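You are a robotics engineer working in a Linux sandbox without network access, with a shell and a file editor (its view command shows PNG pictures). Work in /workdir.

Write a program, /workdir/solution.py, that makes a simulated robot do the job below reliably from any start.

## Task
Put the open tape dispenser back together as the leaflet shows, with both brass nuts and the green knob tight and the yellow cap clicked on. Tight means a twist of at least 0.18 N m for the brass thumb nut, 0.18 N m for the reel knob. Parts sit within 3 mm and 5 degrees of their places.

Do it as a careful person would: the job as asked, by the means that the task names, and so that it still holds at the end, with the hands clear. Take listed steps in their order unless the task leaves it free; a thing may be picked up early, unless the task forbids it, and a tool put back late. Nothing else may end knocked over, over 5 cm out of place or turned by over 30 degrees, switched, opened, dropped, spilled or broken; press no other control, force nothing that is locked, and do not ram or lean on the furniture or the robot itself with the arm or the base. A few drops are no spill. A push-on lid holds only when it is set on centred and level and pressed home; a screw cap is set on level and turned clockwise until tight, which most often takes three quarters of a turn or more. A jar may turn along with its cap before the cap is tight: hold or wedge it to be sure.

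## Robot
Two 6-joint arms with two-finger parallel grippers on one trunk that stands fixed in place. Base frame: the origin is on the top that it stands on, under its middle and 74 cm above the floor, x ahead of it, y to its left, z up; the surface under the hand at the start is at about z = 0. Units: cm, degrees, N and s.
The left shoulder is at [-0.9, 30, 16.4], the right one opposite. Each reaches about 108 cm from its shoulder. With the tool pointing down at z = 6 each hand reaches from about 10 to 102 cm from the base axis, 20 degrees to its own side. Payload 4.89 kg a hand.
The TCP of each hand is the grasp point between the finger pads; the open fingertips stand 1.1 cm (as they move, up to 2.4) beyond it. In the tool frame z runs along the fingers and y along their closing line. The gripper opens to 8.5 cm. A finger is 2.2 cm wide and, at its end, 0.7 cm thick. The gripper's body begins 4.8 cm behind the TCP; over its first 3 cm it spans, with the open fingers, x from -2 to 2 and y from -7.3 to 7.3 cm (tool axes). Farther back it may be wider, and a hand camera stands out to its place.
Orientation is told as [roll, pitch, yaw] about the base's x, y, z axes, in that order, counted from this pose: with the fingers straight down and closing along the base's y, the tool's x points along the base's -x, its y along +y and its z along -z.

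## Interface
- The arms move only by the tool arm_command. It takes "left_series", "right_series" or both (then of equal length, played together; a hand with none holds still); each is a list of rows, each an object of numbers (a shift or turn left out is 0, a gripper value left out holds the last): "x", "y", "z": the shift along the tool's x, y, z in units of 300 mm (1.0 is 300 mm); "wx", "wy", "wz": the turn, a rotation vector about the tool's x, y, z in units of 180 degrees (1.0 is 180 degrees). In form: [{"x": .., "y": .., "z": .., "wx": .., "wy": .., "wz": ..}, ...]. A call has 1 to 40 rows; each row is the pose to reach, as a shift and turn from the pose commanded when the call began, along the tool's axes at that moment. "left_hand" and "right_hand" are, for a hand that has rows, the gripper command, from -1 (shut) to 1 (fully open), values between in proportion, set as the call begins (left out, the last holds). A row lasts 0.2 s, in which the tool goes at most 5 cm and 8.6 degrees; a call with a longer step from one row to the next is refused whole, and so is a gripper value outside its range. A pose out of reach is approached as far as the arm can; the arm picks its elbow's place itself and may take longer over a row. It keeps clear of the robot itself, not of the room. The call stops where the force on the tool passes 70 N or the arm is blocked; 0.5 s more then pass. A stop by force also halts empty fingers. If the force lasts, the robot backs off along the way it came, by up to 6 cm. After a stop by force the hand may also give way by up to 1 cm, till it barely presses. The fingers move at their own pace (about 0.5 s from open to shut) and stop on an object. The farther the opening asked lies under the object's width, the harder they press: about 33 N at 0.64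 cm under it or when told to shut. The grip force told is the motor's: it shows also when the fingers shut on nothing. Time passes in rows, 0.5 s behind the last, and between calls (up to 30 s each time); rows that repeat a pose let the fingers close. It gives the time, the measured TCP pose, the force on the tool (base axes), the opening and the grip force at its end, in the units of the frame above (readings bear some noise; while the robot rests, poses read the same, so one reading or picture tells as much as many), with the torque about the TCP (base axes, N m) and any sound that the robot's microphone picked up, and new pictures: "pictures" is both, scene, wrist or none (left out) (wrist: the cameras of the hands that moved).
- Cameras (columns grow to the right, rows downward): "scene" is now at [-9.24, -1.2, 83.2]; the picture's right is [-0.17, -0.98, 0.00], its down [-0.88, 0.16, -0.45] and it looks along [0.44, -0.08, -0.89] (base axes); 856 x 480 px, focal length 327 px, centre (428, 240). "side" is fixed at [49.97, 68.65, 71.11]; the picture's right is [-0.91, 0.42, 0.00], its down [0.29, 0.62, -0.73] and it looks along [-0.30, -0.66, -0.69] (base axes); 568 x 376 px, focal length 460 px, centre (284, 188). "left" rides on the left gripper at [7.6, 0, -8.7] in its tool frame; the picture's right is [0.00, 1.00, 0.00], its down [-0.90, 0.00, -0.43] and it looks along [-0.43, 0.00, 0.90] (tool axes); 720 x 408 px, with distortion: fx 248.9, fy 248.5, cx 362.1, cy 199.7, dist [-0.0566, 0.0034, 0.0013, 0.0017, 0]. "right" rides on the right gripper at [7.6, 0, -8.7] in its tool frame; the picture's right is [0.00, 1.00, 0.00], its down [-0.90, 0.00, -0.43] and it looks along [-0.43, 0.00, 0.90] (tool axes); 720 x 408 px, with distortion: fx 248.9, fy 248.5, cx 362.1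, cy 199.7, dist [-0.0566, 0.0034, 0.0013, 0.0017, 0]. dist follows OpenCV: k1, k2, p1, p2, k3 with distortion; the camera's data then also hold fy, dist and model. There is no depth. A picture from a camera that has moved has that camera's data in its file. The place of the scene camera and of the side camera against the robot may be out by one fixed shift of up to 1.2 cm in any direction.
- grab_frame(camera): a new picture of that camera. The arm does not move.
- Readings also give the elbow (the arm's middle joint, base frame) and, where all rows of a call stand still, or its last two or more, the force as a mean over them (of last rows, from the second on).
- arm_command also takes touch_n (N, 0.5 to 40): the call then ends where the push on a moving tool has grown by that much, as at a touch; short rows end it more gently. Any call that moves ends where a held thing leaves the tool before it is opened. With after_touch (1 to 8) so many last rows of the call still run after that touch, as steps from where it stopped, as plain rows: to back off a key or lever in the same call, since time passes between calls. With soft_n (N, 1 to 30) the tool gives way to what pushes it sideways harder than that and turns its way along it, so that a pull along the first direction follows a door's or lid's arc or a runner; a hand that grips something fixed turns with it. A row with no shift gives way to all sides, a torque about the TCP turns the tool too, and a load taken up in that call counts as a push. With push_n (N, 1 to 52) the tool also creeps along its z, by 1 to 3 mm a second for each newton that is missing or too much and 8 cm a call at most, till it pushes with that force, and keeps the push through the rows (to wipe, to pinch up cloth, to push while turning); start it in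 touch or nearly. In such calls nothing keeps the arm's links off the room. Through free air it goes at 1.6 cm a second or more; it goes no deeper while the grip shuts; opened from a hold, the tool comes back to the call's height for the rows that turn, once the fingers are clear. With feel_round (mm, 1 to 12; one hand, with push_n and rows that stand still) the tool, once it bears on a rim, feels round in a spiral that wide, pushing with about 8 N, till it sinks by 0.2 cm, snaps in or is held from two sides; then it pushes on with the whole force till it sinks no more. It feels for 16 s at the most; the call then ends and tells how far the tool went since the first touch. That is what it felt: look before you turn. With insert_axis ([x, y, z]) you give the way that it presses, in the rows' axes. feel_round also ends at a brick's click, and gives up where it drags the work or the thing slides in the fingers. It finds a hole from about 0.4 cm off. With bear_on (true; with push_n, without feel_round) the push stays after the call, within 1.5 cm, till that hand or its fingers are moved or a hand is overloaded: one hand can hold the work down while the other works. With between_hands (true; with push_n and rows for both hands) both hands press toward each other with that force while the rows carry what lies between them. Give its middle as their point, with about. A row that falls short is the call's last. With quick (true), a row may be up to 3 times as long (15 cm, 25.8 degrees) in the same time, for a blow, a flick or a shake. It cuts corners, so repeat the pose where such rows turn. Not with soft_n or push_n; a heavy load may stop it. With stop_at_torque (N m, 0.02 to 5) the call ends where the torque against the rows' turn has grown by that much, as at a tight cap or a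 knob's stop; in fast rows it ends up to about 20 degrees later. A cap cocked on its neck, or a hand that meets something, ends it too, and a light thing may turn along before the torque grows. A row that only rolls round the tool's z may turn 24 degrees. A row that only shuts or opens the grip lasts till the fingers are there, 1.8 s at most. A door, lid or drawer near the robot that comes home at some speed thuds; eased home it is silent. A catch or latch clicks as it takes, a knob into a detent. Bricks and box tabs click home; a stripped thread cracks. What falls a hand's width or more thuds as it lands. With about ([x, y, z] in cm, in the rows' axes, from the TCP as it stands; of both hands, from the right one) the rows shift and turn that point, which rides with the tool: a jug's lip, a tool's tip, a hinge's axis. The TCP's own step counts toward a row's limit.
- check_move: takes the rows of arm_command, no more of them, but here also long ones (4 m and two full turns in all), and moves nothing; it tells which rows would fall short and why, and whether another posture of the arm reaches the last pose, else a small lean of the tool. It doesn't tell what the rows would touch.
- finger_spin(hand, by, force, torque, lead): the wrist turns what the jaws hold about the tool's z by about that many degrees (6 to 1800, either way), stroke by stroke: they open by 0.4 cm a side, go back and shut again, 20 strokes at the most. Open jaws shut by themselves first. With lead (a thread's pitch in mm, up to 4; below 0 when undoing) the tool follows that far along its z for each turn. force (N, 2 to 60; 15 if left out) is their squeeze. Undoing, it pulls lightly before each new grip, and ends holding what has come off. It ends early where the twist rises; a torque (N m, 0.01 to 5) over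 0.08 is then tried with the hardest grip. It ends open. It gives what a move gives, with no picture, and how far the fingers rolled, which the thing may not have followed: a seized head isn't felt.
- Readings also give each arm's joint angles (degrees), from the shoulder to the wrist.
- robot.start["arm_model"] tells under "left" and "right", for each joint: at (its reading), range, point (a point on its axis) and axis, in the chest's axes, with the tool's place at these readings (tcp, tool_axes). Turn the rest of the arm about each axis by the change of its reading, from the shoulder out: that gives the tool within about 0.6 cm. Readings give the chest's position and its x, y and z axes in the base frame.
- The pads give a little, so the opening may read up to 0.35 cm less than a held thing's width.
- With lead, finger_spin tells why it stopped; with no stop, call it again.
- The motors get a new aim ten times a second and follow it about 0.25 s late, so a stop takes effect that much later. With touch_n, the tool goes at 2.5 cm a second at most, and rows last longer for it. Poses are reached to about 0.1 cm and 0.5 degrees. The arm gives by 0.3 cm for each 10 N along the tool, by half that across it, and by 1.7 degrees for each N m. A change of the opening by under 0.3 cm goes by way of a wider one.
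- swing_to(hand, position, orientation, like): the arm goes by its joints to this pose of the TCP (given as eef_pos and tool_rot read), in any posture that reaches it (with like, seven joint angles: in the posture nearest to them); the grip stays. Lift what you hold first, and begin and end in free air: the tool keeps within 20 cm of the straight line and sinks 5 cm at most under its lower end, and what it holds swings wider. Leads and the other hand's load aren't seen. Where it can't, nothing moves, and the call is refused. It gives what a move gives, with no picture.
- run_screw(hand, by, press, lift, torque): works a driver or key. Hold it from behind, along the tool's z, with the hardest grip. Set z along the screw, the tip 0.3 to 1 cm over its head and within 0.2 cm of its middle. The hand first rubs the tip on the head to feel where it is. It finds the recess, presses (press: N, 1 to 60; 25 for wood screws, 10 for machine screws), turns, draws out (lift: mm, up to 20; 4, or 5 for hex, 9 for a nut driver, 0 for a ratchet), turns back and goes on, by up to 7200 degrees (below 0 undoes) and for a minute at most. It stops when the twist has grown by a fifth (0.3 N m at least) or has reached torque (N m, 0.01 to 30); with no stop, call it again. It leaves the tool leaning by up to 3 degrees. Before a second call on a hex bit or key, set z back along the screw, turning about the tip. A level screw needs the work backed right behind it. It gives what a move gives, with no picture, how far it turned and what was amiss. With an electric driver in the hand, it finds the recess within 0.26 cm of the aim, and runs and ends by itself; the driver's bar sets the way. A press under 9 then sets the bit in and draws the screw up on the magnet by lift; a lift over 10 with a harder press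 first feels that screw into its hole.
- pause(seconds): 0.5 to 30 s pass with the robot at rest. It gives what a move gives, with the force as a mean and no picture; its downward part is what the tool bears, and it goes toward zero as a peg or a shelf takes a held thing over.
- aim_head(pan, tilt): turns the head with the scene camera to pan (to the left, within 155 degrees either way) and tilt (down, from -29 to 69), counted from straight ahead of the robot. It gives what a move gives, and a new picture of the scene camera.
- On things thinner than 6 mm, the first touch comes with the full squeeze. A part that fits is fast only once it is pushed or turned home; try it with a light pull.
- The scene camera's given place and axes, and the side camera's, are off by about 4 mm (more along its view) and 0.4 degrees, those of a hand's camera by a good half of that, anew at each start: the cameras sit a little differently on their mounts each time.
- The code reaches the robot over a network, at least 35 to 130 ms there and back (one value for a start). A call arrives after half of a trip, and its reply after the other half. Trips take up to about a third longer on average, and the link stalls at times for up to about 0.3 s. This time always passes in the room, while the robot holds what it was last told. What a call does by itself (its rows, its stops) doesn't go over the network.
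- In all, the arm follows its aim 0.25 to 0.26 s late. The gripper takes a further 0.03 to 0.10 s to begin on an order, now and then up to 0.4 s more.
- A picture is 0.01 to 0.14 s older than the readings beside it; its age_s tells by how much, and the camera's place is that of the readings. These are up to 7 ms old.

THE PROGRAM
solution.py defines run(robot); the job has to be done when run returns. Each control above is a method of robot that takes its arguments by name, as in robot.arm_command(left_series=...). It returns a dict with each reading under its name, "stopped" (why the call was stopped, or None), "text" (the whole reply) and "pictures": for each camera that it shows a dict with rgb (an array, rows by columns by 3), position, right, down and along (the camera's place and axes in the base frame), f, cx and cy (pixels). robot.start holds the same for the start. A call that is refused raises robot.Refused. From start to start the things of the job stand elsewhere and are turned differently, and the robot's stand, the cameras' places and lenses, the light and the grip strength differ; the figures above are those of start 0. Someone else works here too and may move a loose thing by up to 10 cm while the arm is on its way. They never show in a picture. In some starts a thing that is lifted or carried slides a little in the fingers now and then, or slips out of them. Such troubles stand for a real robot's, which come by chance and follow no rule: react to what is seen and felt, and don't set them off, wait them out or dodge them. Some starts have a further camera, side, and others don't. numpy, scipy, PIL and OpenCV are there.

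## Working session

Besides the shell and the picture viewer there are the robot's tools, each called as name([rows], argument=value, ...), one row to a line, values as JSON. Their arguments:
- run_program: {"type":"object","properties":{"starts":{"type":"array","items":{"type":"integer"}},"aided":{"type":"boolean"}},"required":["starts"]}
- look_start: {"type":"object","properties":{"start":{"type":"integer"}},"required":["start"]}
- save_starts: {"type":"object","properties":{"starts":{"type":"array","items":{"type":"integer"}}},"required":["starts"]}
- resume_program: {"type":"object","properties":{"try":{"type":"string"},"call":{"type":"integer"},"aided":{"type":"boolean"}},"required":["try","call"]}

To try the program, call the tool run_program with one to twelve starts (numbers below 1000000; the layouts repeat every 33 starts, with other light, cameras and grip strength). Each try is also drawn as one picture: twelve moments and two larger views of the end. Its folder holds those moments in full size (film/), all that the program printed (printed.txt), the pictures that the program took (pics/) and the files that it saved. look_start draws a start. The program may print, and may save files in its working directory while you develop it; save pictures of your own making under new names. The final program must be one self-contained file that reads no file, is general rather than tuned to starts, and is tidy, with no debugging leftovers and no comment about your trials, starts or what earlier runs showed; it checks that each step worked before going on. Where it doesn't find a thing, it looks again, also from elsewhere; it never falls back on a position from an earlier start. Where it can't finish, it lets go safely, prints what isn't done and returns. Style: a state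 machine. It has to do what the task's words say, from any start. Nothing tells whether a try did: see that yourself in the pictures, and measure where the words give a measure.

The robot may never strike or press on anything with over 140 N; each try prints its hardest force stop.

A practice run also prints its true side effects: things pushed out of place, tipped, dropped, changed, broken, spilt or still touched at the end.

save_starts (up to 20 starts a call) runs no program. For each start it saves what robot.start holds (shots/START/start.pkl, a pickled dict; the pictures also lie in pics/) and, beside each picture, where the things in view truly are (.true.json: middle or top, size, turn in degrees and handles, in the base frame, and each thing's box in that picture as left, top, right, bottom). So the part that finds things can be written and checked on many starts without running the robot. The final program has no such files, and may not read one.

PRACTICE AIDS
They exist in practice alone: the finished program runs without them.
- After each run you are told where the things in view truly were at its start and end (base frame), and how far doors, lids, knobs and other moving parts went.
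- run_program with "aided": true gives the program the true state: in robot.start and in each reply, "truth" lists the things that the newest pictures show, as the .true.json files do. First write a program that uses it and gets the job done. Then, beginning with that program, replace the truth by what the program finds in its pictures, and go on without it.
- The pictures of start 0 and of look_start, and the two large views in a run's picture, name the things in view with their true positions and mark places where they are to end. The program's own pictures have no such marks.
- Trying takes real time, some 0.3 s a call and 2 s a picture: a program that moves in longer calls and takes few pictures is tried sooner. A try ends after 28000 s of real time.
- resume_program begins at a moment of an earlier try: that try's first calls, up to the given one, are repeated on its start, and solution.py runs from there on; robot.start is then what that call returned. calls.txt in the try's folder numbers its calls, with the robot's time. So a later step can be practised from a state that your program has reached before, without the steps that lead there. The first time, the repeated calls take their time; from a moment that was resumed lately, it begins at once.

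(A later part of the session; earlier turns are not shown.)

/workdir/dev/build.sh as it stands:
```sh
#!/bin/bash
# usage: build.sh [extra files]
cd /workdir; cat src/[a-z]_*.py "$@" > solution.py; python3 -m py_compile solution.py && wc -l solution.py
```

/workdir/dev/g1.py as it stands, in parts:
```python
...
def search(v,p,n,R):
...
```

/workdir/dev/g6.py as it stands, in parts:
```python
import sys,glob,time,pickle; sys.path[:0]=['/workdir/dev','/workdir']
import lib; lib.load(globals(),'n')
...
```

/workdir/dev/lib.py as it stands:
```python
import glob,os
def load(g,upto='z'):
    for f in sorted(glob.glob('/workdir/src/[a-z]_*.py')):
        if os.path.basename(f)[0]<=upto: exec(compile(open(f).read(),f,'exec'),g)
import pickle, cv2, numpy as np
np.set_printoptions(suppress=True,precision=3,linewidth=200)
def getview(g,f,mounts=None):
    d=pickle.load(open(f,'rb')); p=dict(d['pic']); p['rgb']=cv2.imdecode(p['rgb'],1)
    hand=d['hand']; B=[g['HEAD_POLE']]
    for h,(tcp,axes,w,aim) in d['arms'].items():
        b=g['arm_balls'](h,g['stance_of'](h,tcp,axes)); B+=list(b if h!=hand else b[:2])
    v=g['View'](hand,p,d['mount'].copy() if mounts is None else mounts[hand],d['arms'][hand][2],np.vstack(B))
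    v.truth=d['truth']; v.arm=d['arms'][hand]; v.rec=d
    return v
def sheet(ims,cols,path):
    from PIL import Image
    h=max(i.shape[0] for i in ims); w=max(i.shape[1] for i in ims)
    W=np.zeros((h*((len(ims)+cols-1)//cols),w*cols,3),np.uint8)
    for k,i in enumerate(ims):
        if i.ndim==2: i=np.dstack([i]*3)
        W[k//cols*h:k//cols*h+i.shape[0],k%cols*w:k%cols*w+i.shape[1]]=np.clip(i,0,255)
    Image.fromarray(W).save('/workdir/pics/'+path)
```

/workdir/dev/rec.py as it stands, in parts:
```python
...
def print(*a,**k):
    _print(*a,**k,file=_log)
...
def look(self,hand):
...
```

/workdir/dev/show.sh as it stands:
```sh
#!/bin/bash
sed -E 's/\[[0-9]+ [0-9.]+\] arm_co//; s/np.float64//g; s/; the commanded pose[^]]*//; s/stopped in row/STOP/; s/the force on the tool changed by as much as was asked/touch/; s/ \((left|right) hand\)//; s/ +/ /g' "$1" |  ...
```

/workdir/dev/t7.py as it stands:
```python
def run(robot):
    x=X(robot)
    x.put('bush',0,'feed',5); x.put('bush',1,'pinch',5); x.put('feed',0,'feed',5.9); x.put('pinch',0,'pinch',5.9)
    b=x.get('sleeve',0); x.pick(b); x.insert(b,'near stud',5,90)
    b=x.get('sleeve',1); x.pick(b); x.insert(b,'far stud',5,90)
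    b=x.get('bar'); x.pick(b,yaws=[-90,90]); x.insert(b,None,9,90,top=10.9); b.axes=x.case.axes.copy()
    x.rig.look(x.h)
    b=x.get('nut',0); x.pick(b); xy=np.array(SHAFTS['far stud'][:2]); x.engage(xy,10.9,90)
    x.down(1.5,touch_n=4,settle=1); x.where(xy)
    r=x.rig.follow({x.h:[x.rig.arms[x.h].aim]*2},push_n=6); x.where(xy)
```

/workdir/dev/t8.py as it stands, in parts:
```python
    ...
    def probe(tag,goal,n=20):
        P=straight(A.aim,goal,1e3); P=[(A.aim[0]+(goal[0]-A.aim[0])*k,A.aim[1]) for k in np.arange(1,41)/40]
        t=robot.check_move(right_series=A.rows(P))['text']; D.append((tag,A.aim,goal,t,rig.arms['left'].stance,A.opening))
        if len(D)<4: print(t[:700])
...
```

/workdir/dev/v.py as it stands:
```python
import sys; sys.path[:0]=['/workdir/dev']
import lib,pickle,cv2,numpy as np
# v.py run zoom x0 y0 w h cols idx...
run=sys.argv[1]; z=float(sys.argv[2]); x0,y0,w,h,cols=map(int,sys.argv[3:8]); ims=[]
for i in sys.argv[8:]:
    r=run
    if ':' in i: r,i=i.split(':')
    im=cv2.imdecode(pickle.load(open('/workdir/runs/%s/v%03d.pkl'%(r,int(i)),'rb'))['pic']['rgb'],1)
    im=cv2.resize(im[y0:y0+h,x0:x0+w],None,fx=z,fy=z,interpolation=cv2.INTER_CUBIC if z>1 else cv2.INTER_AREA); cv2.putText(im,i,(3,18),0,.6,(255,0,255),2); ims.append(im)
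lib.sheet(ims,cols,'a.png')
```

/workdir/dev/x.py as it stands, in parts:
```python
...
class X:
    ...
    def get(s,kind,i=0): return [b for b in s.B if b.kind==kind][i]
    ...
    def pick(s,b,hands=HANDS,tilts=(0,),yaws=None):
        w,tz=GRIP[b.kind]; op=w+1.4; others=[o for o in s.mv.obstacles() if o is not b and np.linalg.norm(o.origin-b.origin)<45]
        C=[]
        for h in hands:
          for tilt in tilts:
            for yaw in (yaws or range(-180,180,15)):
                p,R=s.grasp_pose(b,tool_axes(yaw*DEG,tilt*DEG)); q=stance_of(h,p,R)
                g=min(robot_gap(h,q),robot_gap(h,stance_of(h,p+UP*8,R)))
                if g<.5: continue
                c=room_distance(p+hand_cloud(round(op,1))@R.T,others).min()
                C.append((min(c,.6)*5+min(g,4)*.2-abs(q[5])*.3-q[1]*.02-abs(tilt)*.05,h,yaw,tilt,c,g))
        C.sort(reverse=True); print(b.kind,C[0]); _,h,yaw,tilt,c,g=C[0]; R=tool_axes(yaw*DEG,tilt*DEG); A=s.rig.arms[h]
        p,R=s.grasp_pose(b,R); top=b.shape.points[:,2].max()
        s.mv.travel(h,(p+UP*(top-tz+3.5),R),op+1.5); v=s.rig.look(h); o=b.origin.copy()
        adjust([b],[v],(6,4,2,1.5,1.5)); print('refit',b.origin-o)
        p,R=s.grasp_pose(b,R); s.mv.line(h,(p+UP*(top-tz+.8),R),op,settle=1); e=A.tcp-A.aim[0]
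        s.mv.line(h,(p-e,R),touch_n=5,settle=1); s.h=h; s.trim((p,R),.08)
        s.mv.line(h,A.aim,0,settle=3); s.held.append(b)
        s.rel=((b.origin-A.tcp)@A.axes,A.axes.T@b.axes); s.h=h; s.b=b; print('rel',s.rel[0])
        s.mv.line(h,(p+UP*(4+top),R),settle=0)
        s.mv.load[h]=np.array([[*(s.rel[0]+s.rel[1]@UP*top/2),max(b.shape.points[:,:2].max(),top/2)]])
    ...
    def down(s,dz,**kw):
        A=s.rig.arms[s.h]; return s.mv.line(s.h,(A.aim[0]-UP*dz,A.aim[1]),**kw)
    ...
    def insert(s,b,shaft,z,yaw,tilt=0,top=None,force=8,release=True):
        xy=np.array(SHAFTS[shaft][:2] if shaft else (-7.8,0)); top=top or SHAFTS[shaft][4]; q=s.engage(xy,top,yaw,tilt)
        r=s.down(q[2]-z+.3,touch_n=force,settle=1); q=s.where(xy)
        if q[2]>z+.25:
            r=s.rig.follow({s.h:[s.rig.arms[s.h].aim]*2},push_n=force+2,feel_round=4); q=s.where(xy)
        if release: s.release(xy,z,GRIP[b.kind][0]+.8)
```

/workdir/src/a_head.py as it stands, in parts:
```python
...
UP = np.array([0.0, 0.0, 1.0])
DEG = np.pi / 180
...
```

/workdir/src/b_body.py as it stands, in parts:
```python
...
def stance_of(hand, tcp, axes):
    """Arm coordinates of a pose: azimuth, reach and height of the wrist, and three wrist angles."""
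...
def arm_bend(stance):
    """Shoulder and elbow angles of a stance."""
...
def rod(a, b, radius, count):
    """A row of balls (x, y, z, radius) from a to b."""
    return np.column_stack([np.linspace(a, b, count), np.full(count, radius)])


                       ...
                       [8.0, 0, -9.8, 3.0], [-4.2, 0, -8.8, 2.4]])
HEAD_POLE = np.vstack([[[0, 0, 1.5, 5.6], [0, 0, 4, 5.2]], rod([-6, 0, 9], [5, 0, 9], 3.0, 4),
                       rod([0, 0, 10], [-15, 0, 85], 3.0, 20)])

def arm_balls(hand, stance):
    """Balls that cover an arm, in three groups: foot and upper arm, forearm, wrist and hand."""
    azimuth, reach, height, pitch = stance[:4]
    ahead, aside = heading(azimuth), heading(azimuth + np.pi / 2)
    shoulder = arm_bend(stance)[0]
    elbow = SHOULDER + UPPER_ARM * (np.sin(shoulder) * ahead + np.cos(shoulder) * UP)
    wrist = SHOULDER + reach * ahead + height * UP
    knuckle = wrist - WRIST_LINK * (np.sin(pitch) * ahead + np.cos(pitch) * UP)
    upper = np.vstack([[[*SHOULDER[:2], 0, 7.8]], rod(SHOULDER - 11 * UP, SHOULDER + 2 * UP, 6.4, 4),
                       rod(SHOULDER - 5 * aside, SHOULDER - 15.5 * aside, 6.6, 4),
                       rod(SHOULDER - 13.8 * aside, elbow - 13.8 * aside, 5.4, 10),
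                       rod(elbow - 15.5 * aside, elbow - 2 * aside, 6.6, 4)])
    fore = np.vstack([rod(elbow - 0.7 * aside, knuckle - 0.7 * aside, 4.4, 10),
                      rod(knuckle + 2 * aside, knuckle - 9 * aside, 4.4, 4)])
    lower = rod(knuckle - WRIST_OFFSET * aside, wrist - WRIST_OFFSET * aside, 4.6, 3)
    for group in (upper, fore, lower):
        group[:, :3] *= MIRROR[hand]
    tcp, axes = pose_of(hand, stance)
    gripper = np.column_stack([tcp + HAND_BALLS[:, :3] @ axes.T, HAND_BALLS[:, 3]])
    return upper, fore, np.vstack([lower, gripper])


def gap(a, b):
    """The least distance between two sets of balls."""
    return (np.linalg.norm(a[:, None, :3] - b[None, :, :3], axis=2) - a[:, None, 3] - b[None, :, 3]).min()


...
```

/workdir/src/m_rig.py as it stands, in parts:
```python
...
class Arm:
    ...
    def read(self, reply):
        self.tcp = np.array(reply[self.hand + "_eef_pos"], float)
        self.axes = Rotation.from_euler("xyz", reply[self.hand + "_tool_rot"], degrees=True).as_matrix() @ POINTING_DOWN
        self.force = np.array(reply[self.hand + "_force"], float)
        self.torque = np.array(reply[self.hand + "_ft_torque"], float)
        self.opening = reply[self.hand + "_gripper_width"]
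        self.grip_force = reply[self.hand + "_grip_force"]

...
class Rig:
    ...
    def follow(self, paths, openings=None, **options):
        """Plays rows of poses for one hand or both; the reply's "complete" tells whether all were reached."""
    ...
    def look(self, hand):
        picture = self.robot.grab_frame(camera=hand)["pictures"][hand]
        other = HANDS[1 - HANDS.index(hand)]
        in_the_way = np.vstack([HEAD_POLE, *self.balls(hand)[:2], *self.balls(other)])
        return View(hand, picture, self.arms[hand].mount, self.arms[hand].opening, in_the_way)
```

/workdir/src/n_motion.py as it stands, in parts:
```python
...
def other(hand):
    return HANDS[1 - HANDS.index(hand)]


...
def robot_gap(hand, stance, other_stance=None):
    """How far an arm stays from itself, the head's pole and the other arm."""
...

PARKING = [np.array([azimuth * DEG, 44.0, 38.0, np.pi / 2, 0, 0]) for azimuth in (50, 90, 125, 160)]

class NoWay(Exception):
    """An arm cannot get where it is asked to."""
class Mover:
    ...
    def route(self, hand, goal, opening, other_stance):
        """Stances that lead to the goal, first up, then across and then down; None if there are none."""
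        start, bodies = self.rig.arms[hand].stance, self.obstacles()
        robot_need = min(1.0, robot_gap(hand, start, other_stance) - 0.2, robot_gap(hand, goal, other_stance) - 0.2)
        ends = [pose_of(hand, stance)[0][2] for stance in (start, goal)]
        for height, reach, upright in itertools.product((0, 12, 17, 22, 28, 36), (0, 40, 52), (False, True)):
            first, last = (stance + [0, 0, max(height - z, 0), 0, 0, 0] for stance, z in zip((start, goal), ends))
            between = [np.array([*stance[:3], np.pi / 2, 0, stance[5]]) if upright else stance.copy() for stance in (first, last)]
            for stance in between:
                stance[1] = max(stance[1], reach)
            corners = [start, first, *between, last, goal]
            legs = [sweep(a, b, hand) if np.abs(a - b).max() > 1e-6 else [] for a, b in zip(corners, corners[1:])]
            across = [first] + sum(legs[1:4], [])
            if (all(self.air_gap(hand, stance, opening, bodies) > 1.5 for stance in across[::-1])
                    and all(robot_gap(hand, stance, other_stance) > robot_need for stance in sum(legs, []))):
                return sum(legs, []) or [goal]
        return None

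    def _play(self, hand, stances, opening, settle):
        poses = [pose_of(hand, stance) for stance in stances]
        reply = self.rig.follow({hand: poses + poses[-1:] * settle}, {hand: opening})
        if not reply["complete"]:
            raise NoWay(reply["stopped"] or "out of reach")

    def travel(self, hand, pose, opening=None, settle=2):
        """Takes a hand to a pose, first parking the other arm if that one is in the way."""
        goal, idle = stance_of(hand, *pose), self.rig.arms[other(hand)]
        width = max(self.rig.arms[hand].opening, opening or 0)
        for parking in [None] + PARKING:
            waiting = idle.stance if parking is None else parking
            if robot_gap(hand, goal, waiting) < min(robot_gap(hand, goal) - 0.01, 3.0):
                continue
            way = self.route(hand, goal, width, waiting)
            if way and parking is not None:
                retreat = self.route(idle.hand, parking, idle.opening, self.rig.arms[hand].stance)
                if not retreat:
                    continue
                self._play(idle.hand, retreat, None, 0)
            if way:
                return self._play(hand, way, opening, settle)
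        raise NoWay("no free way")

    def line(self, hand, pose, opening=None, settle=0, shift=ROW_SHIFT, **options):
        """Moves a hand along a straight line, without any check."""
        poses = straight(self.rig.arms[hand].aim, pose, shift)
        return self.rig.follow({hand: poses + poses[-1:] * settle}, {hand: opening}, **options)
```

```bash
cd /workdir && cat > dev/g7.py <<'EOF'
import sys,glob,time,pickle,re; sys.path[:0]=['/workdir/dev','/workdir']
import lib; lib.load(globals(),'n')
D=pickle.load(open('runs/011_start10/probe.pkl','rb')); import collections
G=collections.defaultdict(list)
for tag,aim,goal,t,oq,op in D:
    m=re.search(r'\(row (\d+): ([^;]*);',t)
    if not m: continue
    n=int(m[1]); p=aim[0]+(goal[0]-aim[0])*(n-.5)/40; q=stance_of('right',p,aim[1]); u,f,l=arm_balls('right',q); mine=np.vstack([u[5:],f,l])
    O={'other':np.vstack(arm_balls('left',oq)),'pole':HEAD_POLE,'own':u}[tag]
    if tag=='own': mine=l
    d=np.linalg.norm(mine[:,None,:3]-O[None,:,:3],axis=2)-mine[:,None,3]-O[None,:,3]; i,j=np.unravel_index(d.argmin(),d.shape)
    yaw=round(np.arctan2(aim[1][1,1],aim[1][0,1])/DEG-90); tilt=round(np.arccos(-aim[1][2,2])/DEG*np.sign(aim[1][2,0]))
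    G[(tag,yaw,tilt,m[2])].append((round(d.min(),1),int(i-len(mine)+10),int(j),tuple(p.round().astype(int).tolist()),round(arm_bend(q)[1]/DEG)))
for k,v in G.items():
    v.sort(); print(k,len(v)); print('   ',str(v[::max(1,len(v)//6)]+v[-1:]).replace('np.float64','').replace(' ',''))
EOF
python3 dev/g7.py
```

```text
('other', 0, 0, 'the arm would meet the other arm') 21
    [((-0.2),8,4,(18,35,12),64),((0.5),8,4,(16,32,11),71),((1.2),3,4,(13,31,15),72),((1.3),3,5,(15,33,16),65),((1.5),8,4,(14,31,8),76),((1.7),8,4,(14,31,8),77),((2.0),3,3,(13,29,9),79),((2.5),3,4,(14,30,11),77)]
('other', 0, 0, "the arm would meet the robot's body") 1
    [((0.6),8,3,(15,32,5),75),((0.6),8,3,(15,32,5),75)]
('other', 90, 0, 'the arm would meet the other arm') 21
    [((-0.0),3,4,(13,34,16),65),((0.6),3,4,(15,34,13),66),((0.7),3,4,(15,34,14),66),((1.0),3,4,(14,33,15),67),((1.3),9,6,(18,34,11),65),((1.4),9,4,(12,32,15),71),((1.6),9,6,(17,34,12),66),((1.7),9,4,(13,31,14),72)]
('other', 90, 0, "the arm would meet the robot's body") 1
    [((1.4),9,5,(16,32,5),74),((1.4),9,5,(16,32,5),74)]
('other', -90, 0, 'the arm would meet the other arm') 22
    [((-0.9),8,6,(18,32,8),74),((-0.1),8,11,(16,33,16),66),((-0.0),8,11,(19,33,15),66),((0.2),8,11,(18,33,15),67),((0.6),8,4,(13,29,14),77),((0.6),8,11,(15,33,15),68),((1.0),8,4,(13,29,15),76),((1.1),8,11,(15,32,15),69),((1.1),8,11,(15,32,15),69)]
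('pole', 0, 0, "the arm would meet the robot's body") 21
    [((-3.5),8,9,(8,-1,13),129),((-3.3),4,5,(6,5,2),127),((-2.8),8,8,(9,-1,10),131),((-2.6),8,7,(9,-2,6),136),((-2.5),3,5,(5,-7,3),145),((-2.5),8,10,(8,-1,15),127),((-2.2),8,8,(8,-3,10),134),((-1.2),4,1,(6,7,0),125)]
('pole', 90, 0, "the arm would meet the robot's body") 19
    [((-4.6),1,5,(7,0,8),132),((-3.7),1,5,(8,-1,7),134),((-2.6),0,5,(6,1,11),128),((-2.4),-2,12,(1,5,8),123),((-2.1),0,5,(6,-1,12),130),((-1.6),1,5,(6,-3,8),136),((-0.9),3,7,(4,-5,7),138),((-0.9),3,7,(4,-5,7),138)]
('pole', -90, 0, "the arm would meet the robot's body") 20
    [((-5.0),4,5,(8,0,4),133),((-3.5),4,5,(8,1,6),132),((-2.9),4,5,(9,-3,3),139),((-2.0),0,5,(6,-1,12),131),((-1.7),0,5,(6,1,12),126),((-1.5),9,5,(9,5,1),128),((-1.0),4,4,(7,4,5),127),((0.2),4,7,(5,-5,7),140)]
('own', 0, 0, "the arm would meet the robot's body") 14
    [((-0.2),8,7,(23,-32,13),150),((0.0),8,6,(23,-35,15),148),((0.1),1,8,(18,-32,16),146),((0.1),8,7,(22,-32,15),148),((0.2),8,7,(21,-33,16),147),((0.2),8,7,(22,-30,13),150),((0.6),8,7,(22,-32,15),147),((1.0),1,8,(21,-34,17),145)]
('own', 0, -30, "the arm would meet the robot's body") 14
    [((-0.1),8,7,(26,-30,18),155),((-0.0),8,7,(26,-29,18),155),((0.2),8,7,(25,-28,18),155),((0.3),8,7,(27,-29,17),156),((0.5),8,7,(25,-28,18),156),((0.7),8,7,(24,-28,18),155),((1.1),8,7,(26,-28,18),156),((1.2),8,7,(26,-28,17),158)]
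('own', 0, 30, "the arm would meet the robot's body") 14
    [((-0.8),8,6,(17,-37,9),149),((0.2),8,7,(19,-31,7),149),((0.5),8,7,(17,-32,11),146),((1.2),1,7,(17,-33,12),145),((1.6),1,7,(19,-37,14),142),((1.7),1,7,(18,-35,13),144),((2.1),0,7,(18,-34,15),141),((2.3),0,7,(19,-32,16),139)]
('own', 90, 0, "the arm would meet the robot's body") 14
    [((0.7),3,7,(21,-33,16),146),((1.0),3,7,(22,-33,16),146),((1.2),3,7,(23,-33,13),150),((1.4),3,7,(20,-29,14),148),((1.5),3,7,(22,-32,17),145),((1.6),3,7,(23,-31,13),150),((1.8),3,7,(22,-32,17),145),((1.9),3,7,(22,-30,13),151)]
('own', 90, -30, "the arm would meet the robot's body") 14
    [((0.1),3,8,(26,-29,17),143),((0.3),1,8,(26,-29,19),140),((0.4),3,8,(26,-28,18),142),((0.7),3,8,(26,-29,19),141),((0.8),3,8,(27,-29,18),142),((0.9),3,8,(25,-28,20),141),((1.0),3,8,(26,-28,19),141),((1.0),3,8,(26,-28,20),140)]
('own', 90, 30, "the arm would meet the robot's body") 14
    [((-0.4),3,5,(15,-35,11),153),((0.2),3,6,(15,-34,13),150),((0.4),3,5,(18,-37,13),152),((0.5),3,5,(16,-36,8),158),((0.9),3,5,(19,-39,9),159),((1.8),3,6,(15,-33,9),154),((2.0),3,6,(15,-32,9),153),((2.2),8,4,(15,-33,6),157)]
```

```bash
cd /workdir && cat > dev/g8.py <<'EOF'
import sys,glob,time,pickle,re; sys.path[:0]=['/workdir/dev','/workdir']
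import lib; lib.load(globals(),'n')
D=pickle.load(open('runs/011_start10/probe.pkl','rb')); S=[]
for tag,aim,goal,t,oq,op in D:
    m=re.search(r'\(row (\d+): ([^;]*);',t)
    if not m or tag!='pole': continue
    n=int(m[1]); p=aim[0]+(goal[0]-aim[0])*(n-.5)/40; q=stance_of('right',p,aim[1]); u,f,l=arm_balls('right',q); S.append(np.vstack([u[5:],f,l]))
def pole(x): return np.vstack([[[0,0,x[0],x[1]]],rod([-6,0,x[2]],[x[3],0,x[2]],x[4],4),rod([x[5],0,10],[x[6],0,85],x[7],26)])
x0=np.array([1.5,5.6,9,4,2.5,-4,-15,3.])
s=optimize.least_squares(lambda x:np.r_[[gap(a,pole(x))-1.0 for a in S],(x-x0)*.15],x0,loss='soft_l1')
print(s.x); print(np.sort(s.fun[:-8]+1).round(1))
EOF
python3 dev/g8.py; python3 -c "
import sys; sys.path.insert(0,'dev'); import lib,cv2,pickle
a=cv2.imread('runs/005_start0/side.png')[...,::-1]; b=cv2.imread('runs/008_start10/film.png')[...,::-1]; print(a.shape,b.shape)
c=cv2.imread('start0/pics/000_side.png')[...,::-1]
lib.sheet([a,c],2,'a.png')"
```

```text
[  4.634   3.177   9.133  -1.383   2.304  -0.826 -20.145   0.734]
[0.2 0.2 0.3 0.3 0.3 0.4 0.4 0.4 0.5 0.5 0.5 0.6 0.6 0.6 0.7 0.7 0.7 0.7 0.8 0.8 0.8 0.8 0.8 0.8 0.9 0.9 0.9 1.  1.  1.  1.  1.1 1.1 1.1 1.1 1.1 1.1 1.1 1.2 1.2 1.2 1.2 1.3 1.3 1.3 1.3 1.3 1.4 1.4
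 1.5 1.5 1.6 1.6 1.7 1.7 1.7 1.7 1.7 1.7 1.8]
(376, 568, 3) (1000, 1280, 3)
```

View /workdir/pics/a.png

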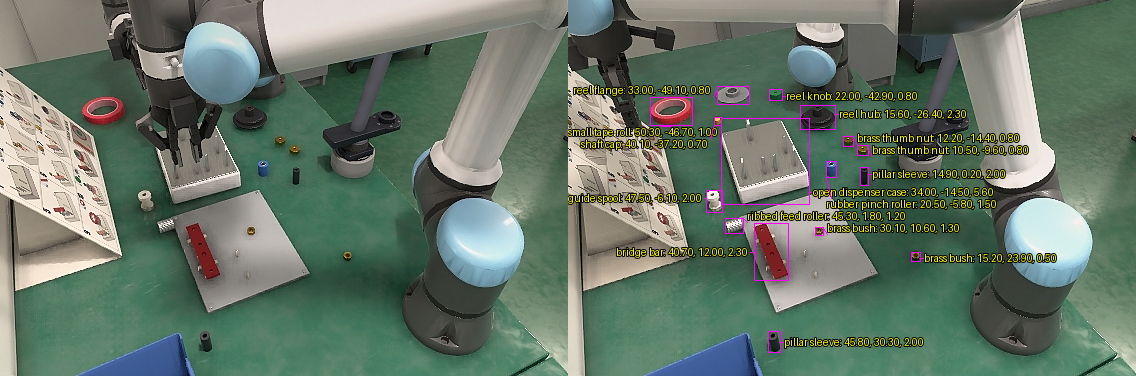

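```bash
cd /workdir && python3 - <<'EOF'
s=open('/workdir/src/b_body.py').read()
a=s.index("HEAD_POLE ="); b=s.index("def arm_balls")
s=s[:a]+"""HEAD_POLE = np.vstack([[[0, 0, 1.5, 3.4], [0, 0, 4.6, 3.4]], rod([-9, 0, 9], [-1, 0, 9], 2.5, 4),
                       rod([-2, 0, 10], [-19, 0, 85], 1.6, 26)])


"""+s[b:]
open('/workdir/src/b_body.py','w').write(s)
s=open('/workdir/src/m_rig.py').read()
s=s.replace("np.vstack([HEAD_POLE, *self.balls","np.vstack([HEAD_POLE + [0, 0, 0, 1.5], *self.balls")
open('/workdir/src/m_rig.py','w').write(s)
s=open('/workdir/src/n_motion.py').read()
s=s.replace("robot_need = min(1.0, robot_gap(hand, start, other_stance) - 0.2, robot_gap(hand, goal, other_stance) - 0.2)","robot_need = min(SURE_GAP, robot_gap(hand, start, other_stance), robot_gap(hand, goal, other_stance)) - 0.3")
s=s.replace("PARKING = [","SURE_GAP = 2.8\nPARKING = [")
a=s.index("    def travel("); b=s.index("    def line(")
s=s[:a]+'''    def travel(self, hand, pose, opening=None, onward=(), settle=2):
        """Takes a hand to a pose, first parking the other arm if it is in the way of that or the onward poses."""
        goals, idle = [stance_of(hand, *each) for each in (pose, *onward)], self.rig.arms[other(hand)]
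        width = max(self.rig.arms[hand].opening, opening or 0)
        places = [idle.stance] + PARKING
        gaps = [min(SURE_GAP, *(robot_gap(hand, goal, place) for goal in goals)) for place in places]
        for choice in np.argsort(-np.round(gaps, 1), kind="stable"):
            way = gaps[choice] > 0 and self.route(hand, goals[0], width, places[choice])
            if way and choice > 0:
                retreat = self.route(idle.hand, places[choice], idle.opening, self.rig.arms[hand].stance)
                if not retreat:
                    continue
                self._play(idle.hand, retreat, None, 0)
            if way:
                return self._play(hand, way, opening, settle)
        raise NoWay("no free way")

'''+s[b:]
open('/workdir/src/n_motion.py','w').write(s)
s=open('/workdir/dev/x.py').read()
s=s.replace("s.mv.travel(h,(p+UP*(top-tz+3.5),R),op+1.5)","s.mv.travel(h,(p+UP*(top-tz+3.5),R),op+1.5,[(p,R)])")
s=s.replace("g=min(robot_gap(h,q),robot_gap(h,stance_of(h,p+UP*8,R)))","g=min(robot_gap(h,q,PARKING[2]),robot_gap(h,stance_of(h,p+UP*8,R),PARKING[2]))")
open('/workdir/dev/x.py','w').write(s)
EOF
sed -i "s/B=\[g\['HEAD_POLE'\]\]/B=[g['HEAD_POLE']+[0,0,0,1.5]]/" dev/lib.py; dev/build.sh dev/rec.py dev/util.py dev/T10.py dev/x.py dev/t7.py
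```

```text
770 solution.py
```

resume_program(try="009_start10", call=79)

```text
start 10: the program crashed; ended at 244 s after 43 calls; force stops 0; side effects: none; picture: runs/012_start10/film.png
truly, at the start (base frame, cm): open dispenser case middle [34.8, 5.0, 5.6], turned -90.0 degrees; brass bush middle [33.7, 47.3, 0.5], turned -68.0 degrees; pillar sleeve middle [34.5, 31.4, 2.8], turned -116.0 degrees; brass bush middle [49.0, 42.0, 0.5], turned -84.0 degrees; pillar sleeve middle [8.1, 28.3, 2.0], turned 172.0 degrees; ribbed feed roller middle [46.3, -4.7, 1.5], turned -149.0 degrees; rubber pinch roller middle [15.4, -2.1, 1.5], turned 168.0 degrees; bridge bar middle [40.7, 32.0, 2.3], turned 0.0 degrees; guide spool middle [23.9, 15.9, 2.0], turned 116.0 degrees; reel hub middle [37.3, -15.9, 2.3], turned 145.0 degrees; small tape roll middle [46.1, -35.2, 1.0], turned -175.0 degrees; reel flange middle [15.2, -27.9, 0.8], turned -115.0 degrees; brass thumb nut middle [36.2, 39.0, 1.6], turned 107.0 degrees; brass thumb nut middle [46.0, 8.7, 0.8], turned 108.0 degrees; shaft cap middle [20.0, -17.9, 0.7], turned -92.0 degrees; reel knob middle [50.1, -17.0, 0.8], turned -45.0 degrees
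truly, at the end (base frame, cm): open dispenser case middle [34.8, 5.1, 5.6], turned -90.0 degrees; pillar sleeve middle [40.4, 12.8, 7.0], turned -115.0 degrees; pillar sleeve middle [29.2, 12.9, 7.0], turned 113.0 degrees; ribbed feed roller middle [33.6, 12.9, 7.4], turned -164.0 degrees; rubber pinch roller middle [36.0, 12.9, 7.4], turned -133.0 degrees; bridge bar middle [48.7, 32.0, 0.3], turned -180.0 degrees; guide spool middle [23.9, 15.9, 2.0], turned 116.0 degrees; reel hub middle [37.3, -15.9, 2.3], turned 145.0 degrees; small tape roll middle [46.1, -35.2, 1.0], turned -175.0 degrees; reel flange middle [15.2, -27.9, 0.8], turned -115.0 degrees; brass thumb nut middle [36.2, 39.0, 1.6], turned 107.0 degrees; brass thumb nut middle [46.0, 8.7, 0.8], turned 108.0 degrees; shaft cap middle [20.0, -17.9, 0.7], turned -92.0 degrees; reel knob middle [50.1, -17.0, 0.8], turned -45.0 degrees; dispenser leaflet middle [64.2, 5.0, 13.3], turned -90.0 degrees; roller bin middle [60.8, 61.0, 6.3], turned -88.0 degrees
Traceback (most recent call last):
  File "solution.py", line 766, in run
    b=x.get('bar'); x.pick(b,yaws=[-90,90]); x.insert(b,None,9,90,top=10.9); b.axes=x.case.axes.copy()
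                                             ~~~~~~~~^^^^^^^^^^^^^^^^^^^^^^
  File "solution.py", line 756, in insert
    xy=np.array(SHAFTS[shaft][:2] if shaft else (-7.8,0)); top=top or SHAFTS[shaft][4]; q=s.engage(xy,top,yaw,tilt)
                                                                                          ~~~~~~~~^^^^^^^^^^^^^^^^^
  File "solution.py", line 753, in engage
    s.hover(xy,top,yaw,tilt); A=s.rig.arms[s.h]; t=s.target(xy,top+.35,s.R)
    ~~~~~~~^^^^^^^^^^^^^^^^^
  File "solution.py", line 745, in hover
    s.mv.travel(s.h,s.target(xy,z+2.5,R)); v=s.rig.look(s.h); s.inhand(v); o=s.case.world([*xy,0])
    ~~~~~~~~~~~^^^^^^^^^^^^^^^^^^^^^^^^^^
  File "solution.py", line 615, in travel
    return self._play(hand, way, opening, settle)
           ~~~~~~~~~~^^^^^^^^^^^^^^^^^^^^^^^^^^^^
  File "solution.py", line 599, in _play
    raise NoWay(reply["stopped"] or "out of reach")
<run_path>.NoWay: stopped in row 7 (left hand): the held thing left the tool; the commanded pose is now the measured one
```

```bash
cd /workdir && dev/show.sh runs/012_start10/log.txt 200 | sed -E 's/ T\[[^]]*\]//; s/\{.(left|right)_hand.: ([-0-9.]*)\}/h\2/'
```

```text
sleeve ((1.9550995344243003), 'right', 60, 0, (11.83976580317017), (2.134910996206127))
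 170.0 l n13 {} -> [-8.54 85.93 30.13] [0.1, 0.1, 124.9] F[ 0.1 0.2 -0.2] w3.24 g0 
 172.6 r n10 h0.06 -> [ 8.26 28.64 9.58] [-0.2, -0.1, 60.3] F[ 1.1 -0.8 0.9] w4.56 g0 
view 0 right
refit [-0.042 -0.019 0. ]
 174.0 r n2 h-0.29 -> [ 8.28 28.46 7.06] [-0.2, -0.1, 60.3] F[ 0.7 -0.2 -0.1] w2.99 g0 
 175.8 r n2 {'touch_n': 5} -> [ 8.01 28.23 4.45] [-0.2, -0.1, 60.3] F[-0.1 -1.1 0.4] w2.99 g0 
 trim [-0.048 -0.051 0.005] [-0.013 -0.223 0.3 ]
 176.9 r n2 {} -> [ 8.01 28.23 4.44] [-0.2, -0.1, 59.8] F[ 0.1 -0.3 0.2] w2.99 g0 
 trim [-0.048 -0.051 -0.005] [-0.014 -0.223 -0.2 ]
 178.5 r n4 h-1.0 -> [ 8.09 28.23 4.43] [-0.2, -0.1, 59.8] F[-0.5 -1. -0.8] w1.49 g35 
rel [-0.02 0.068 4.43 ]
 179.5 r n2 {} -> [ 8.16 28.21 12.25] [-0.2, -0.1, 59.8] F[0.3 0.6 0.7] w1.49 g35 
 182.2 r n10 {} -> [29.29 12.72 17.37] [0.1, -0.4, 0.2] F[-0.5 0.2 0.1] w1.49 g35 
view 1 right
inhand change [ 0.06 -0.064 -0.001]
case [-0.03 0.069 0. ] -90.20993602151789
 183.5 r n2 {} -> [29.2 12.81 15.81] [0.1, -0.4, 0.2] F[ 0.1 0.3 -0.2] w1.49 g35 
 trim [-0.01 -0.055 0.131] [ 0.101 -0.4 0.2 ]
 184.6 r n2 {} -> [29.2 12.91 15.69] [0.1, 0.1, -0.3] F[ 0.4 -0.6 -0.2] w1.49 g35 
 trim [-0.01 0.045 0.011] [ 0.1 0.1 -0.3]
 185.6 r n2 {} -> [29.3 12.91 15.71] [0.1, 0.1, 0.2] F[-0.9 -0.2 -0.7] w1.49 g35 
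 trim [0.09 0.045 0.031] [0.1 0.1 0.2]
 186.6 r n2 {} -> [29.15 12.82 15.74] [-0.4, 0.1, 0.2] F[-0.7 -0.3 0.8] w1.49 g35 
 trim [-0.06 -0.045 0.061] [-0.4 0.099 0.2 ]
 part at [ 0.076 -0.067 11.311]
 188.4 r n3 {'touch_n': 8} -> [29.1 12.87 14.03] [0.0, 0.0, 0.2] F[-0.8 0.1 1.3] w1.49 g35 ["STOP 1: touch]
 part at [-0.005 -0.11 9.601]
 194.0 r n2 {'push_n': 10, 'feel_round': 4} -> [29.14 12.93 9.43] [-0.1, -0.1, 0.2] F[0.2 0.9 0.4] w1.49 g35 ['the right tool went since the first touch: [0.04, 0.09, -4.6]', 'STOP
 part at [-0.057 -0.062 5.001]
 195.4 r n3 h-0.44 -> [29.14 12.94 9.43] [-0.1, -0.1, 0.2] F[-0.8 0.3 -0.2] w2.39 g0 
 196.8 r n4 {} -> [29.09 12.76 17.21] [-0.1, -0.1, 0.2] F[ 0.5 -0.7 0. ] w2.39 g0 
sleeve ((3.224062764388157), 'left', 0, 0, (1.2057748241018553), (9.814351931493851))
 202.7 l n21 h0.06 -> [34.05 31.46 10.99] [-0.2, -0.1, 0.1] F[-0.1 0.1 0.5] w4.50 g0 
view 2 left
refit [-0.064 -0.061 0. ]
 204.1 l n2 h-0.29 -> [34.12 31.48 8.18] [-0.2, -0.1, 0.1] F[ 0.8 0.6 -0.2] w3.08 g0 
 206.8 l n2 {'touch_n': 5} -> [34.33 31.21 5.13] [-0.2, -0.1, 0.1] F[-0.2 0.2 -0.2] w3.08 g0 
 trim [-0.106 -0.129 -0.115] [-0.2 -0.1 0.1]
 207.9 l n2 {} -> [34.48 31.37 5.23] [-0.2, -0.1, 0.1] F[ 0.1 -0.7 -0.2] w3.08 g0 
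 trim [ 0.044 0.031 -0.015] [-0.2 -0.1 0.1]
 209.5 l n4 h-1.0 -> [34.48 31.37 5.23] [0.1, -0.1, -0.2] F[ 0.6 -0.7 0.3] w1.48 g35 
rel [ 0.052 -0.039 4.43 ]
 210.5 l n2 {} -> [34.36 31.76 13.22] [0.1, -0.1, -0.2] F[-0.4 -0.2 0.4] w1.48 g34 
 215.6 r n21 {} -> [ 44.52 -67.06 30.36] [0.4, 0.0, -49.9] F[-0.6 0. -0.8] w2.39 g0 
 217.6 l n7 {} -> [39.93 12.96 18.11] [-0.3, 0.0, -0.2] F[ 0.2 0.2 -0.5] w1.48 g34 
view 3 left
inhand change [-0.029 -0.008 0. ]
case [ 0.015 -0.028 0. ] -90.82436148570663
 218.9 l n2 {} -> [40.48 12.96 15.61] [-0.3, 0.0, -0.2] F[ 0.7 -0.4 0.2] w1.48 g35 
 trim [ 0.073 0.112 -0.07 ] [-0.3 0.001 0.01 ]
 219.9 l n2 {} -> [40.36 12.79 15.63] [0.3, 0.0, -0.2] F[ 0.5 -0.4 -0.3] w1.48 g35 
 trim [-0.047 -0.058 -0.05 ] [ 0.3 -0.001 0.01 ]
 220.9 l n2 {} -> [40.38 12.86 15.69] [-0.3, 0.0, -0.2] F[-0.5 0.1 0.1] w1.48 g35 
 trim [-0.027 0.012 0.01 ] [-0.3 0.001 0.01 ]
 part at [ 0.012 -0.027 11.26 ]
 222.6 l n3 {'touch_n': 8} -> [40.36 12.84 14.02] [-0.2, 0.0, -0.2] F[0.8 1.1 0.9] w1.48 g35 ["STOP 1: touch]
 part at [ 0.024 -0.047 9.59 ]
 229.0 l n2 {'push_n': 10, 'feel_round': 4} -> [40.39 12.89 9.43] [-0.5, 0.5, -0.1] F[1.3 0. 0.5] w1.48 g35 ['the left tool went since the first touch: [0.07, 0.05, -4.59]', 'STOP
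 part at [-0.003 -0.056 5.001]
 230.4 l n3 h-0.44 -> [40.39 12.89 9.42] [-0.5, 0.5, -0.1] F[-0.2 0.3 -0.1] w2.40 g0 
 231.8 l n4 {} -> [40.5 13.03 17.11] [-0.5, 0.5, -0.1] F[ 0.3 -0.1 -0.9] w2.40 g0 
bar ((2.6871073523454423), 'left', 90, 0, (1.2841279611730492), (13.997333607367109))
 235.2 l n13 h0.29 -> [40.63 31.92 8.45] [-0.2, 0.1, 90.1] F[ 0.3 -0.3 0.3] w5.47 g0 
view 4 left
refit [0.041 0.018 0. ]
 236.5 l n2 h-0.06 -> [40.66 32.13 5.81] [-0.2, 0.1, 90.1] F[ 0.2 -0.8 -0.1] w3.99 g0 
 237.9 l n2 {'touch_n': 5} -> [40.82 32.04 4.26] [-0.2, 0.1, 90.1] F[-0.1 -0.1 -0.2] w3.99 g0 
 trim [ 0.079 0.022 -0.093] [-0.1 -0.2 0.1]
 239.0 l n2 {} -> [40.74 31.96 4.4 ] [0.3, 0.1, 90.1] F[ 1. -0.3 0.4] w3.99 g0 
 trim [-0.001 -0.058 0.047] [-0.1 0.3 0.1]
 240.6 l n4 h-1.0 -> [40.75 31.96 4.41] [0.3, 0.1, 90.1] F[0. 0.2 1. ] w2.60 g35 
rel [-0.062 -0.004 2.41 ]
 241.5 l n1 {} -> [40.66 32.22 8.84] [0.1, 0.1, 90.1] F[-0.1 0.2 -0.7] w2.60 g35 
 244.0 l n19 {} -> [40.39 28.29 21.93] [0.2, -0.2, 72.5] F[-0.1 0.2 0.8] w0.00 g28 ['heard: thud', 'STOP 7: the held thing left the tool]
```

```bash
cd /workdir && python3 - <<'EOF'
import sys,glob,pickle; sys.path[:0]=['/workdir/dev']
import lib; lib.load(globals(),'c')
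K=np.array([[0,1,0],[-.903,0,-.43],[-.43,0,.903]]).T
for f in sorted(glob.glob('runs/012_start10/v*.pkl')+glob.glob('runs/009_start10/v00[0-4].pkl')):
    v=lib.getview(globals(),f); tcp,axes,w,aim=v.arm
    print(v.hand,(v.given_place-tcp)@axes,Rotation.from_matrix(axes.T@v.given_axes@Rotation.from_matrix(K).as_matrix().T).as_rotvec()/DEG, v.rec['pic'].get('age_s'))
print(v.rec['pic']['position'],v.rec['pic']['right'])
EOF
ls runs/012_start10/film; tail -8 runs/012_start10/calls.txt; grep -l "roller bin" shots/*/pics/*.true.json | head -3; grep -h -o '"name": "roller bin"[^}]*' shots/*/pics/*.true.json | head -3
```

```text
left [ 7.581 -0.006 -8.65 ] [-0.086 -0.025 -0.009] 0.029
left [ 7.555 -0.011 -8.64 ] [-0.064 -0.005  0.006] 0.044
left [ 7.564 -0.031 -8.677] [-0.108 -0.052  0.041] 0.023
left [ 7.54  -0.009 -8.63 ] [-0.077  0.016 -0.029] 0.047
left [ 7.558  0.014 -8.647] [0.015 0.017 0.055] 0.038
right [ 7.618 -0.009 -8.643] [-0.074 -0.071 -0.011] 0.032
right [ 7.6   -0.038 -8.653] [-0.044 -0.008  0.056] 0.047
left [ 7.565  0.003 -8.613] [-0.039 -0.012  0.01 ] 0.042
left [ 7.55  -0.032 -8.65 ] [-0.099  0.033  0.032] 0.028
left [ 7.575 -0.047 -8.647] [-0.034 -0.071  0.057] 0.029
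[40.66 24.36 17.11] [-1.    -0.001 -0.003]
00_165s.png
01_176s.png
02_176s.png
03_186s.png
04_197s.png
05_197s.png
06_208s.png
07_208s.png
08_219s.png
09_232s.png
10_232s.png
11_244s.png
115 235.2 s arm_command
116 235.3 s grab_frame
117 236.5 s arm_command
118 237.9 s arm_command
119 239.0 s arm_command
120 240.6 s arm_command
121 241.5 s arm_command
122 244.0 s arm_command
```

View /workdir/runs/012_start10/film.png

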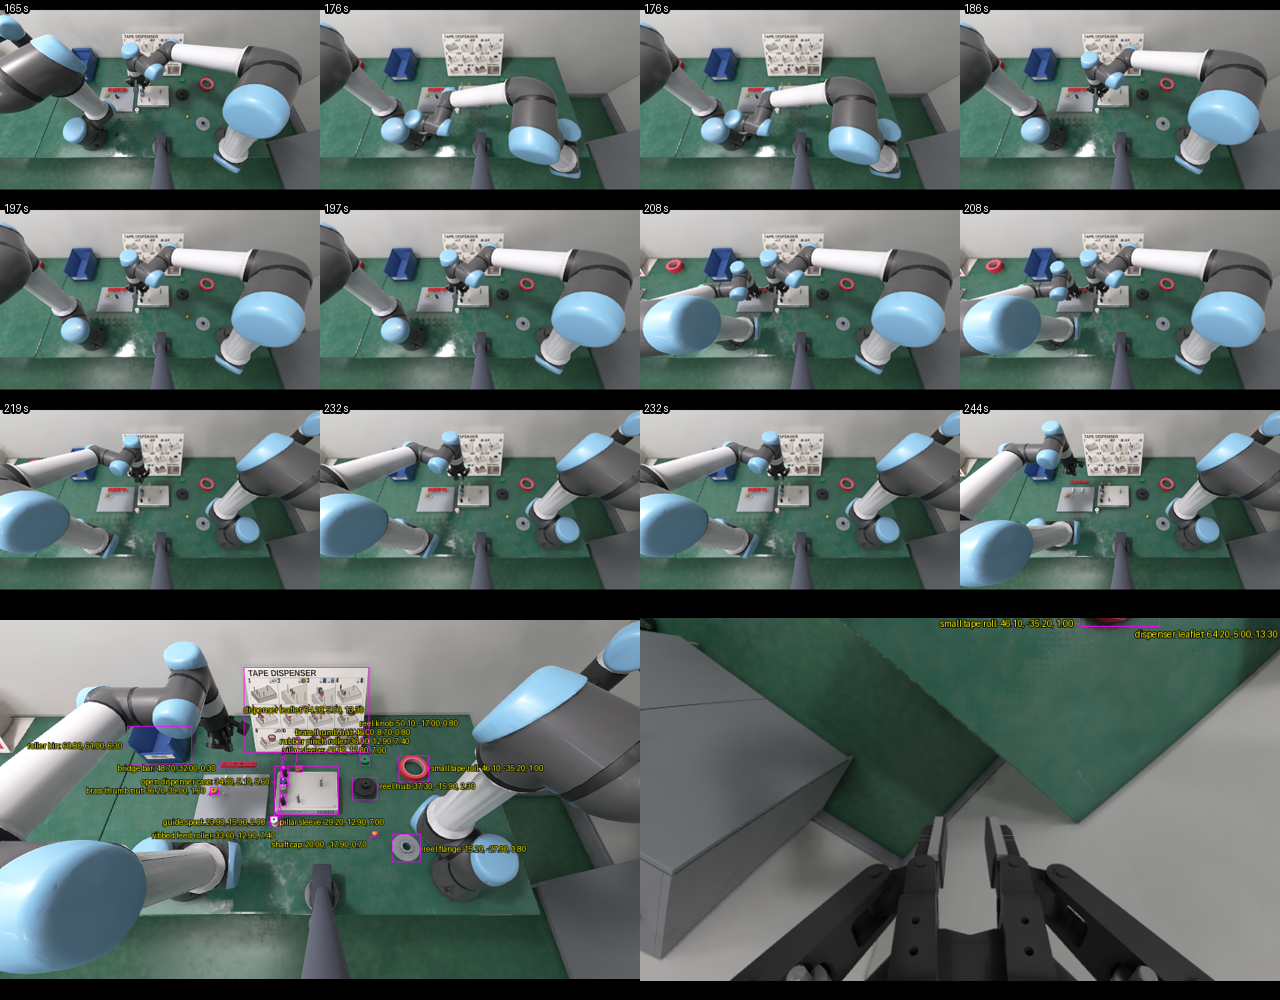

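```bash
cd /workdir && cat > dev/t9.py <<'EOF'
def run(robot):
    x=X(robot); x.h='left'; rig=x.rig; A=rig.arms['left']
    rig.follow({'left':[A.aim]*2}); rig.look('left')
    for k in range(5):
        x.down(-2.5,settle=0); 
        if A.opening<1: break
    rig.look('left')
    for k in range(4):
        x.down(9); x.down(-9)
        if A.opening<1: break
    rig.look('left')
EOF
dev/build.sh dev/rec.py dev/util.py dev/T10.py dev/x.py dev/t9.py
```

```text
771 solution.py
```

resume_program(try="012_start10", call=121)

```text
start 10: the program ran to its end; ended at 256 s after 17 calls; force stops 0; side effects: fd bridge is still touched; picture: runs/013_start10/film.png
truly, at the start (base frame, cm): open dispenser case middle [34.8, 5.0, 5.6], turned -90.0 degrees; brass bush middle [33.7, 47.3, 0.5], turned -68.0 degrees; pillar sleeve middle [34.5, 31.4, 2.8], turned -116.0 degrees; brass bush middle [49.0, 42.0, 0.5], turned -84.0 degrees; pillar sleeve middle [8.1, 28.3, 2.0], turned 172.0 degrees; ribbed feed roller middle [46.3, -4.7, 1.5], turned -149.0 degrees; rubber pinch roller middle [15.4, -2.1, 1.5], turned 168.0 degrees; bridge bar middle [40.7, 32.0, 2.3], turned 0.0 degrees; guide spool middle [23.9, 15.9, 2.0], turned 116.0 degrees; reel hub middle [37.3, -15.9, 2.3], turned 145.0 degrees; small tape roll middle [46.1, -35.2, 1.0], turned -175.0 degrees; reel flange middle [15.2, -27.9, 0.8], turned -115.0 degrees; brass thumb nut middle [36.2, 39.0, 1.6], turned 107.0 degrees; brass thumb nut middle [46.0, 8.7, 0.8], turned 108.0 degrees; shaft cap middle [20.0, -17.9, 0.7], turned -92.0 degrees; reel knob middle [50.1, -17.0, 0.8], turned -45.0 degrees
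truly, at the end (base frame, cm): open dispenser case middle [34.8, 5.1, 5.6], turned -90.0 degrees; pillar sleeve middle [40.4, 12.8, 7.0], turned -114.0 degrees; pillar sleeve middle [29.2, 12.9, 7.0], turned 113.0 degrees; ribbed feed roller middle [33.6, 12.9, 7.4], turned -164.0 degrees; rubber pinch roller middle [36.0, 12.9, 7.4], turned -133.0 degrees; bridge bar middle [40.7, 32.2, 19.6], turned 0.0 degrees; guide spool middle [23.9, 15.9, 2.0], turned 116.0 degrees; reel hub middle [37.3, -15.9, 2.3], turned 145.0 degrees; small tape roll middle [46.1, -35.2, 1.0], turned -175.0 degrees; reel flange middle [15.2, -27.9, 0.8], turned -115.0 degrees; brass thumb nut middle [36.2, 39.0, 1.6], turned 107.0 degrees; brass thumb nut middle [46.0, 8.7, 0.8], turned 108.0 degrees; shaft cap middle [20.0, -17.9, 0.7], turned -92.0 degrees; reel knob middle [50.1, -17.0, 0.8], turned -45.0 degrees; dispenser leaflet middle [64.2, 5.0, 13.3], turned -90.0 degrees; roller bin middle [60.8, 61.0, 6.3], turned -88.0 degrees
```

```bash
cd /workdir && dev/show.sh runs/013_start10/log.txt 200; python3 dev/v.py 013_start10 1.5 210 60 300 330 3 0 1 2
```

```text
 242.4 l n2 {} -> [40.66 32.25 8.76] [-0.1, 0.4, 89.7] F[-0.7 -1.2 -1.1] T[ 0.01 0.01 -0.01] w2.60 g35 
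view 0 left
 243.6 l n1 {} -> [40.71 32.05 11.33] [-0.1, 0.4, 89.7] F[-0.1 -0.5 -0.5] T[0.01 0. 0.01] w2.60 g35 
 244.4 l n1 {} -> [40.72 32.21 13.96] [-0.2, 0.4, 89.7] F[0.2 0.3 0.1] T[-0.01 -0.01 -0.01] w2.60 g35 
 245.2 l n1 {} -> [40.77 32.15 16.53] [-0.2, 0.4, 89.7] F[ 0.8 -0.2 -0.7] T[ 0.02 0.04 -0.02] w2.60 g35 
 246.1 l n1 {} -> [40.82 32.18 18.98] [-0.2, 0.4, 89.7] F[ 0.4 -0.1 -1.8] T[0.02 0. 0. ] w2.60 g35 
 246.9 l n1 {} -> [40.71 32.16 21.43] [-0.1, 0.4, 89.7] F[ 0.3 0.1 -0.9] T[0.01 0.02 0.01] w2.60 g35 
view 1 left
 248.2 l n2 {} -> [40.89 32.22 12.45] [-0.2, 0.4, 89.7] F[ 0.2 0.5 -0.6] T[0. 0.02 0. ] w2.60 g34 
 249.2 l n2 {} -> [40.78 32.18 21.07] [-0.1, 0.4, 89.7] F[ 0.1 -0.7 -0.5] T[ 0.01 0.03 -0.02] w2.60 g34 
 250.3 l n2 {} -> [40.64 31.89 12.27] [-0.2, 0.4, 89.7] F[-0.7 0. 0.1] T[-0.01 -0.02 0.02] w2.60 g35 
 251.3 l n2 {} -> [40.69 32.11 21.21] [-0.1, 0.4, 89.7] F[ 0.4 0. -0.6] T[ 0. 0. -0.02] w2.60 g35 
 252.3 l n2 {} -> [40.66 32.08 12.12] [-0.1, 0.4, 89.7] F[ 0.5 0.6 -0.2] T[-0.05 0. -0.04] w2.60 g35 
 253.3 l n2 {} -> [40.68 32.06 21.12] [-0.2, 0.4, 89.7] F[ 0.3 0. -1.6] T[-0.01 -0.01 -0.02] w2.60 g34 
 254.5 l n2 {} -> [40.73 31.94 12.47] [-0.2, 0.4, 89.7] F[-0.8 0.2 -1.2] T[-0.01 0.04 0.01] w2.60 g35 
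 255.6 l n2 {} -> [40.7 32.06 21.58] [-0.2, 0.4, 89.7] F[ 0.6 0.1 -0.9] T[-0.01 0.02 0.01] w2.60 g35 
view 2 left
```

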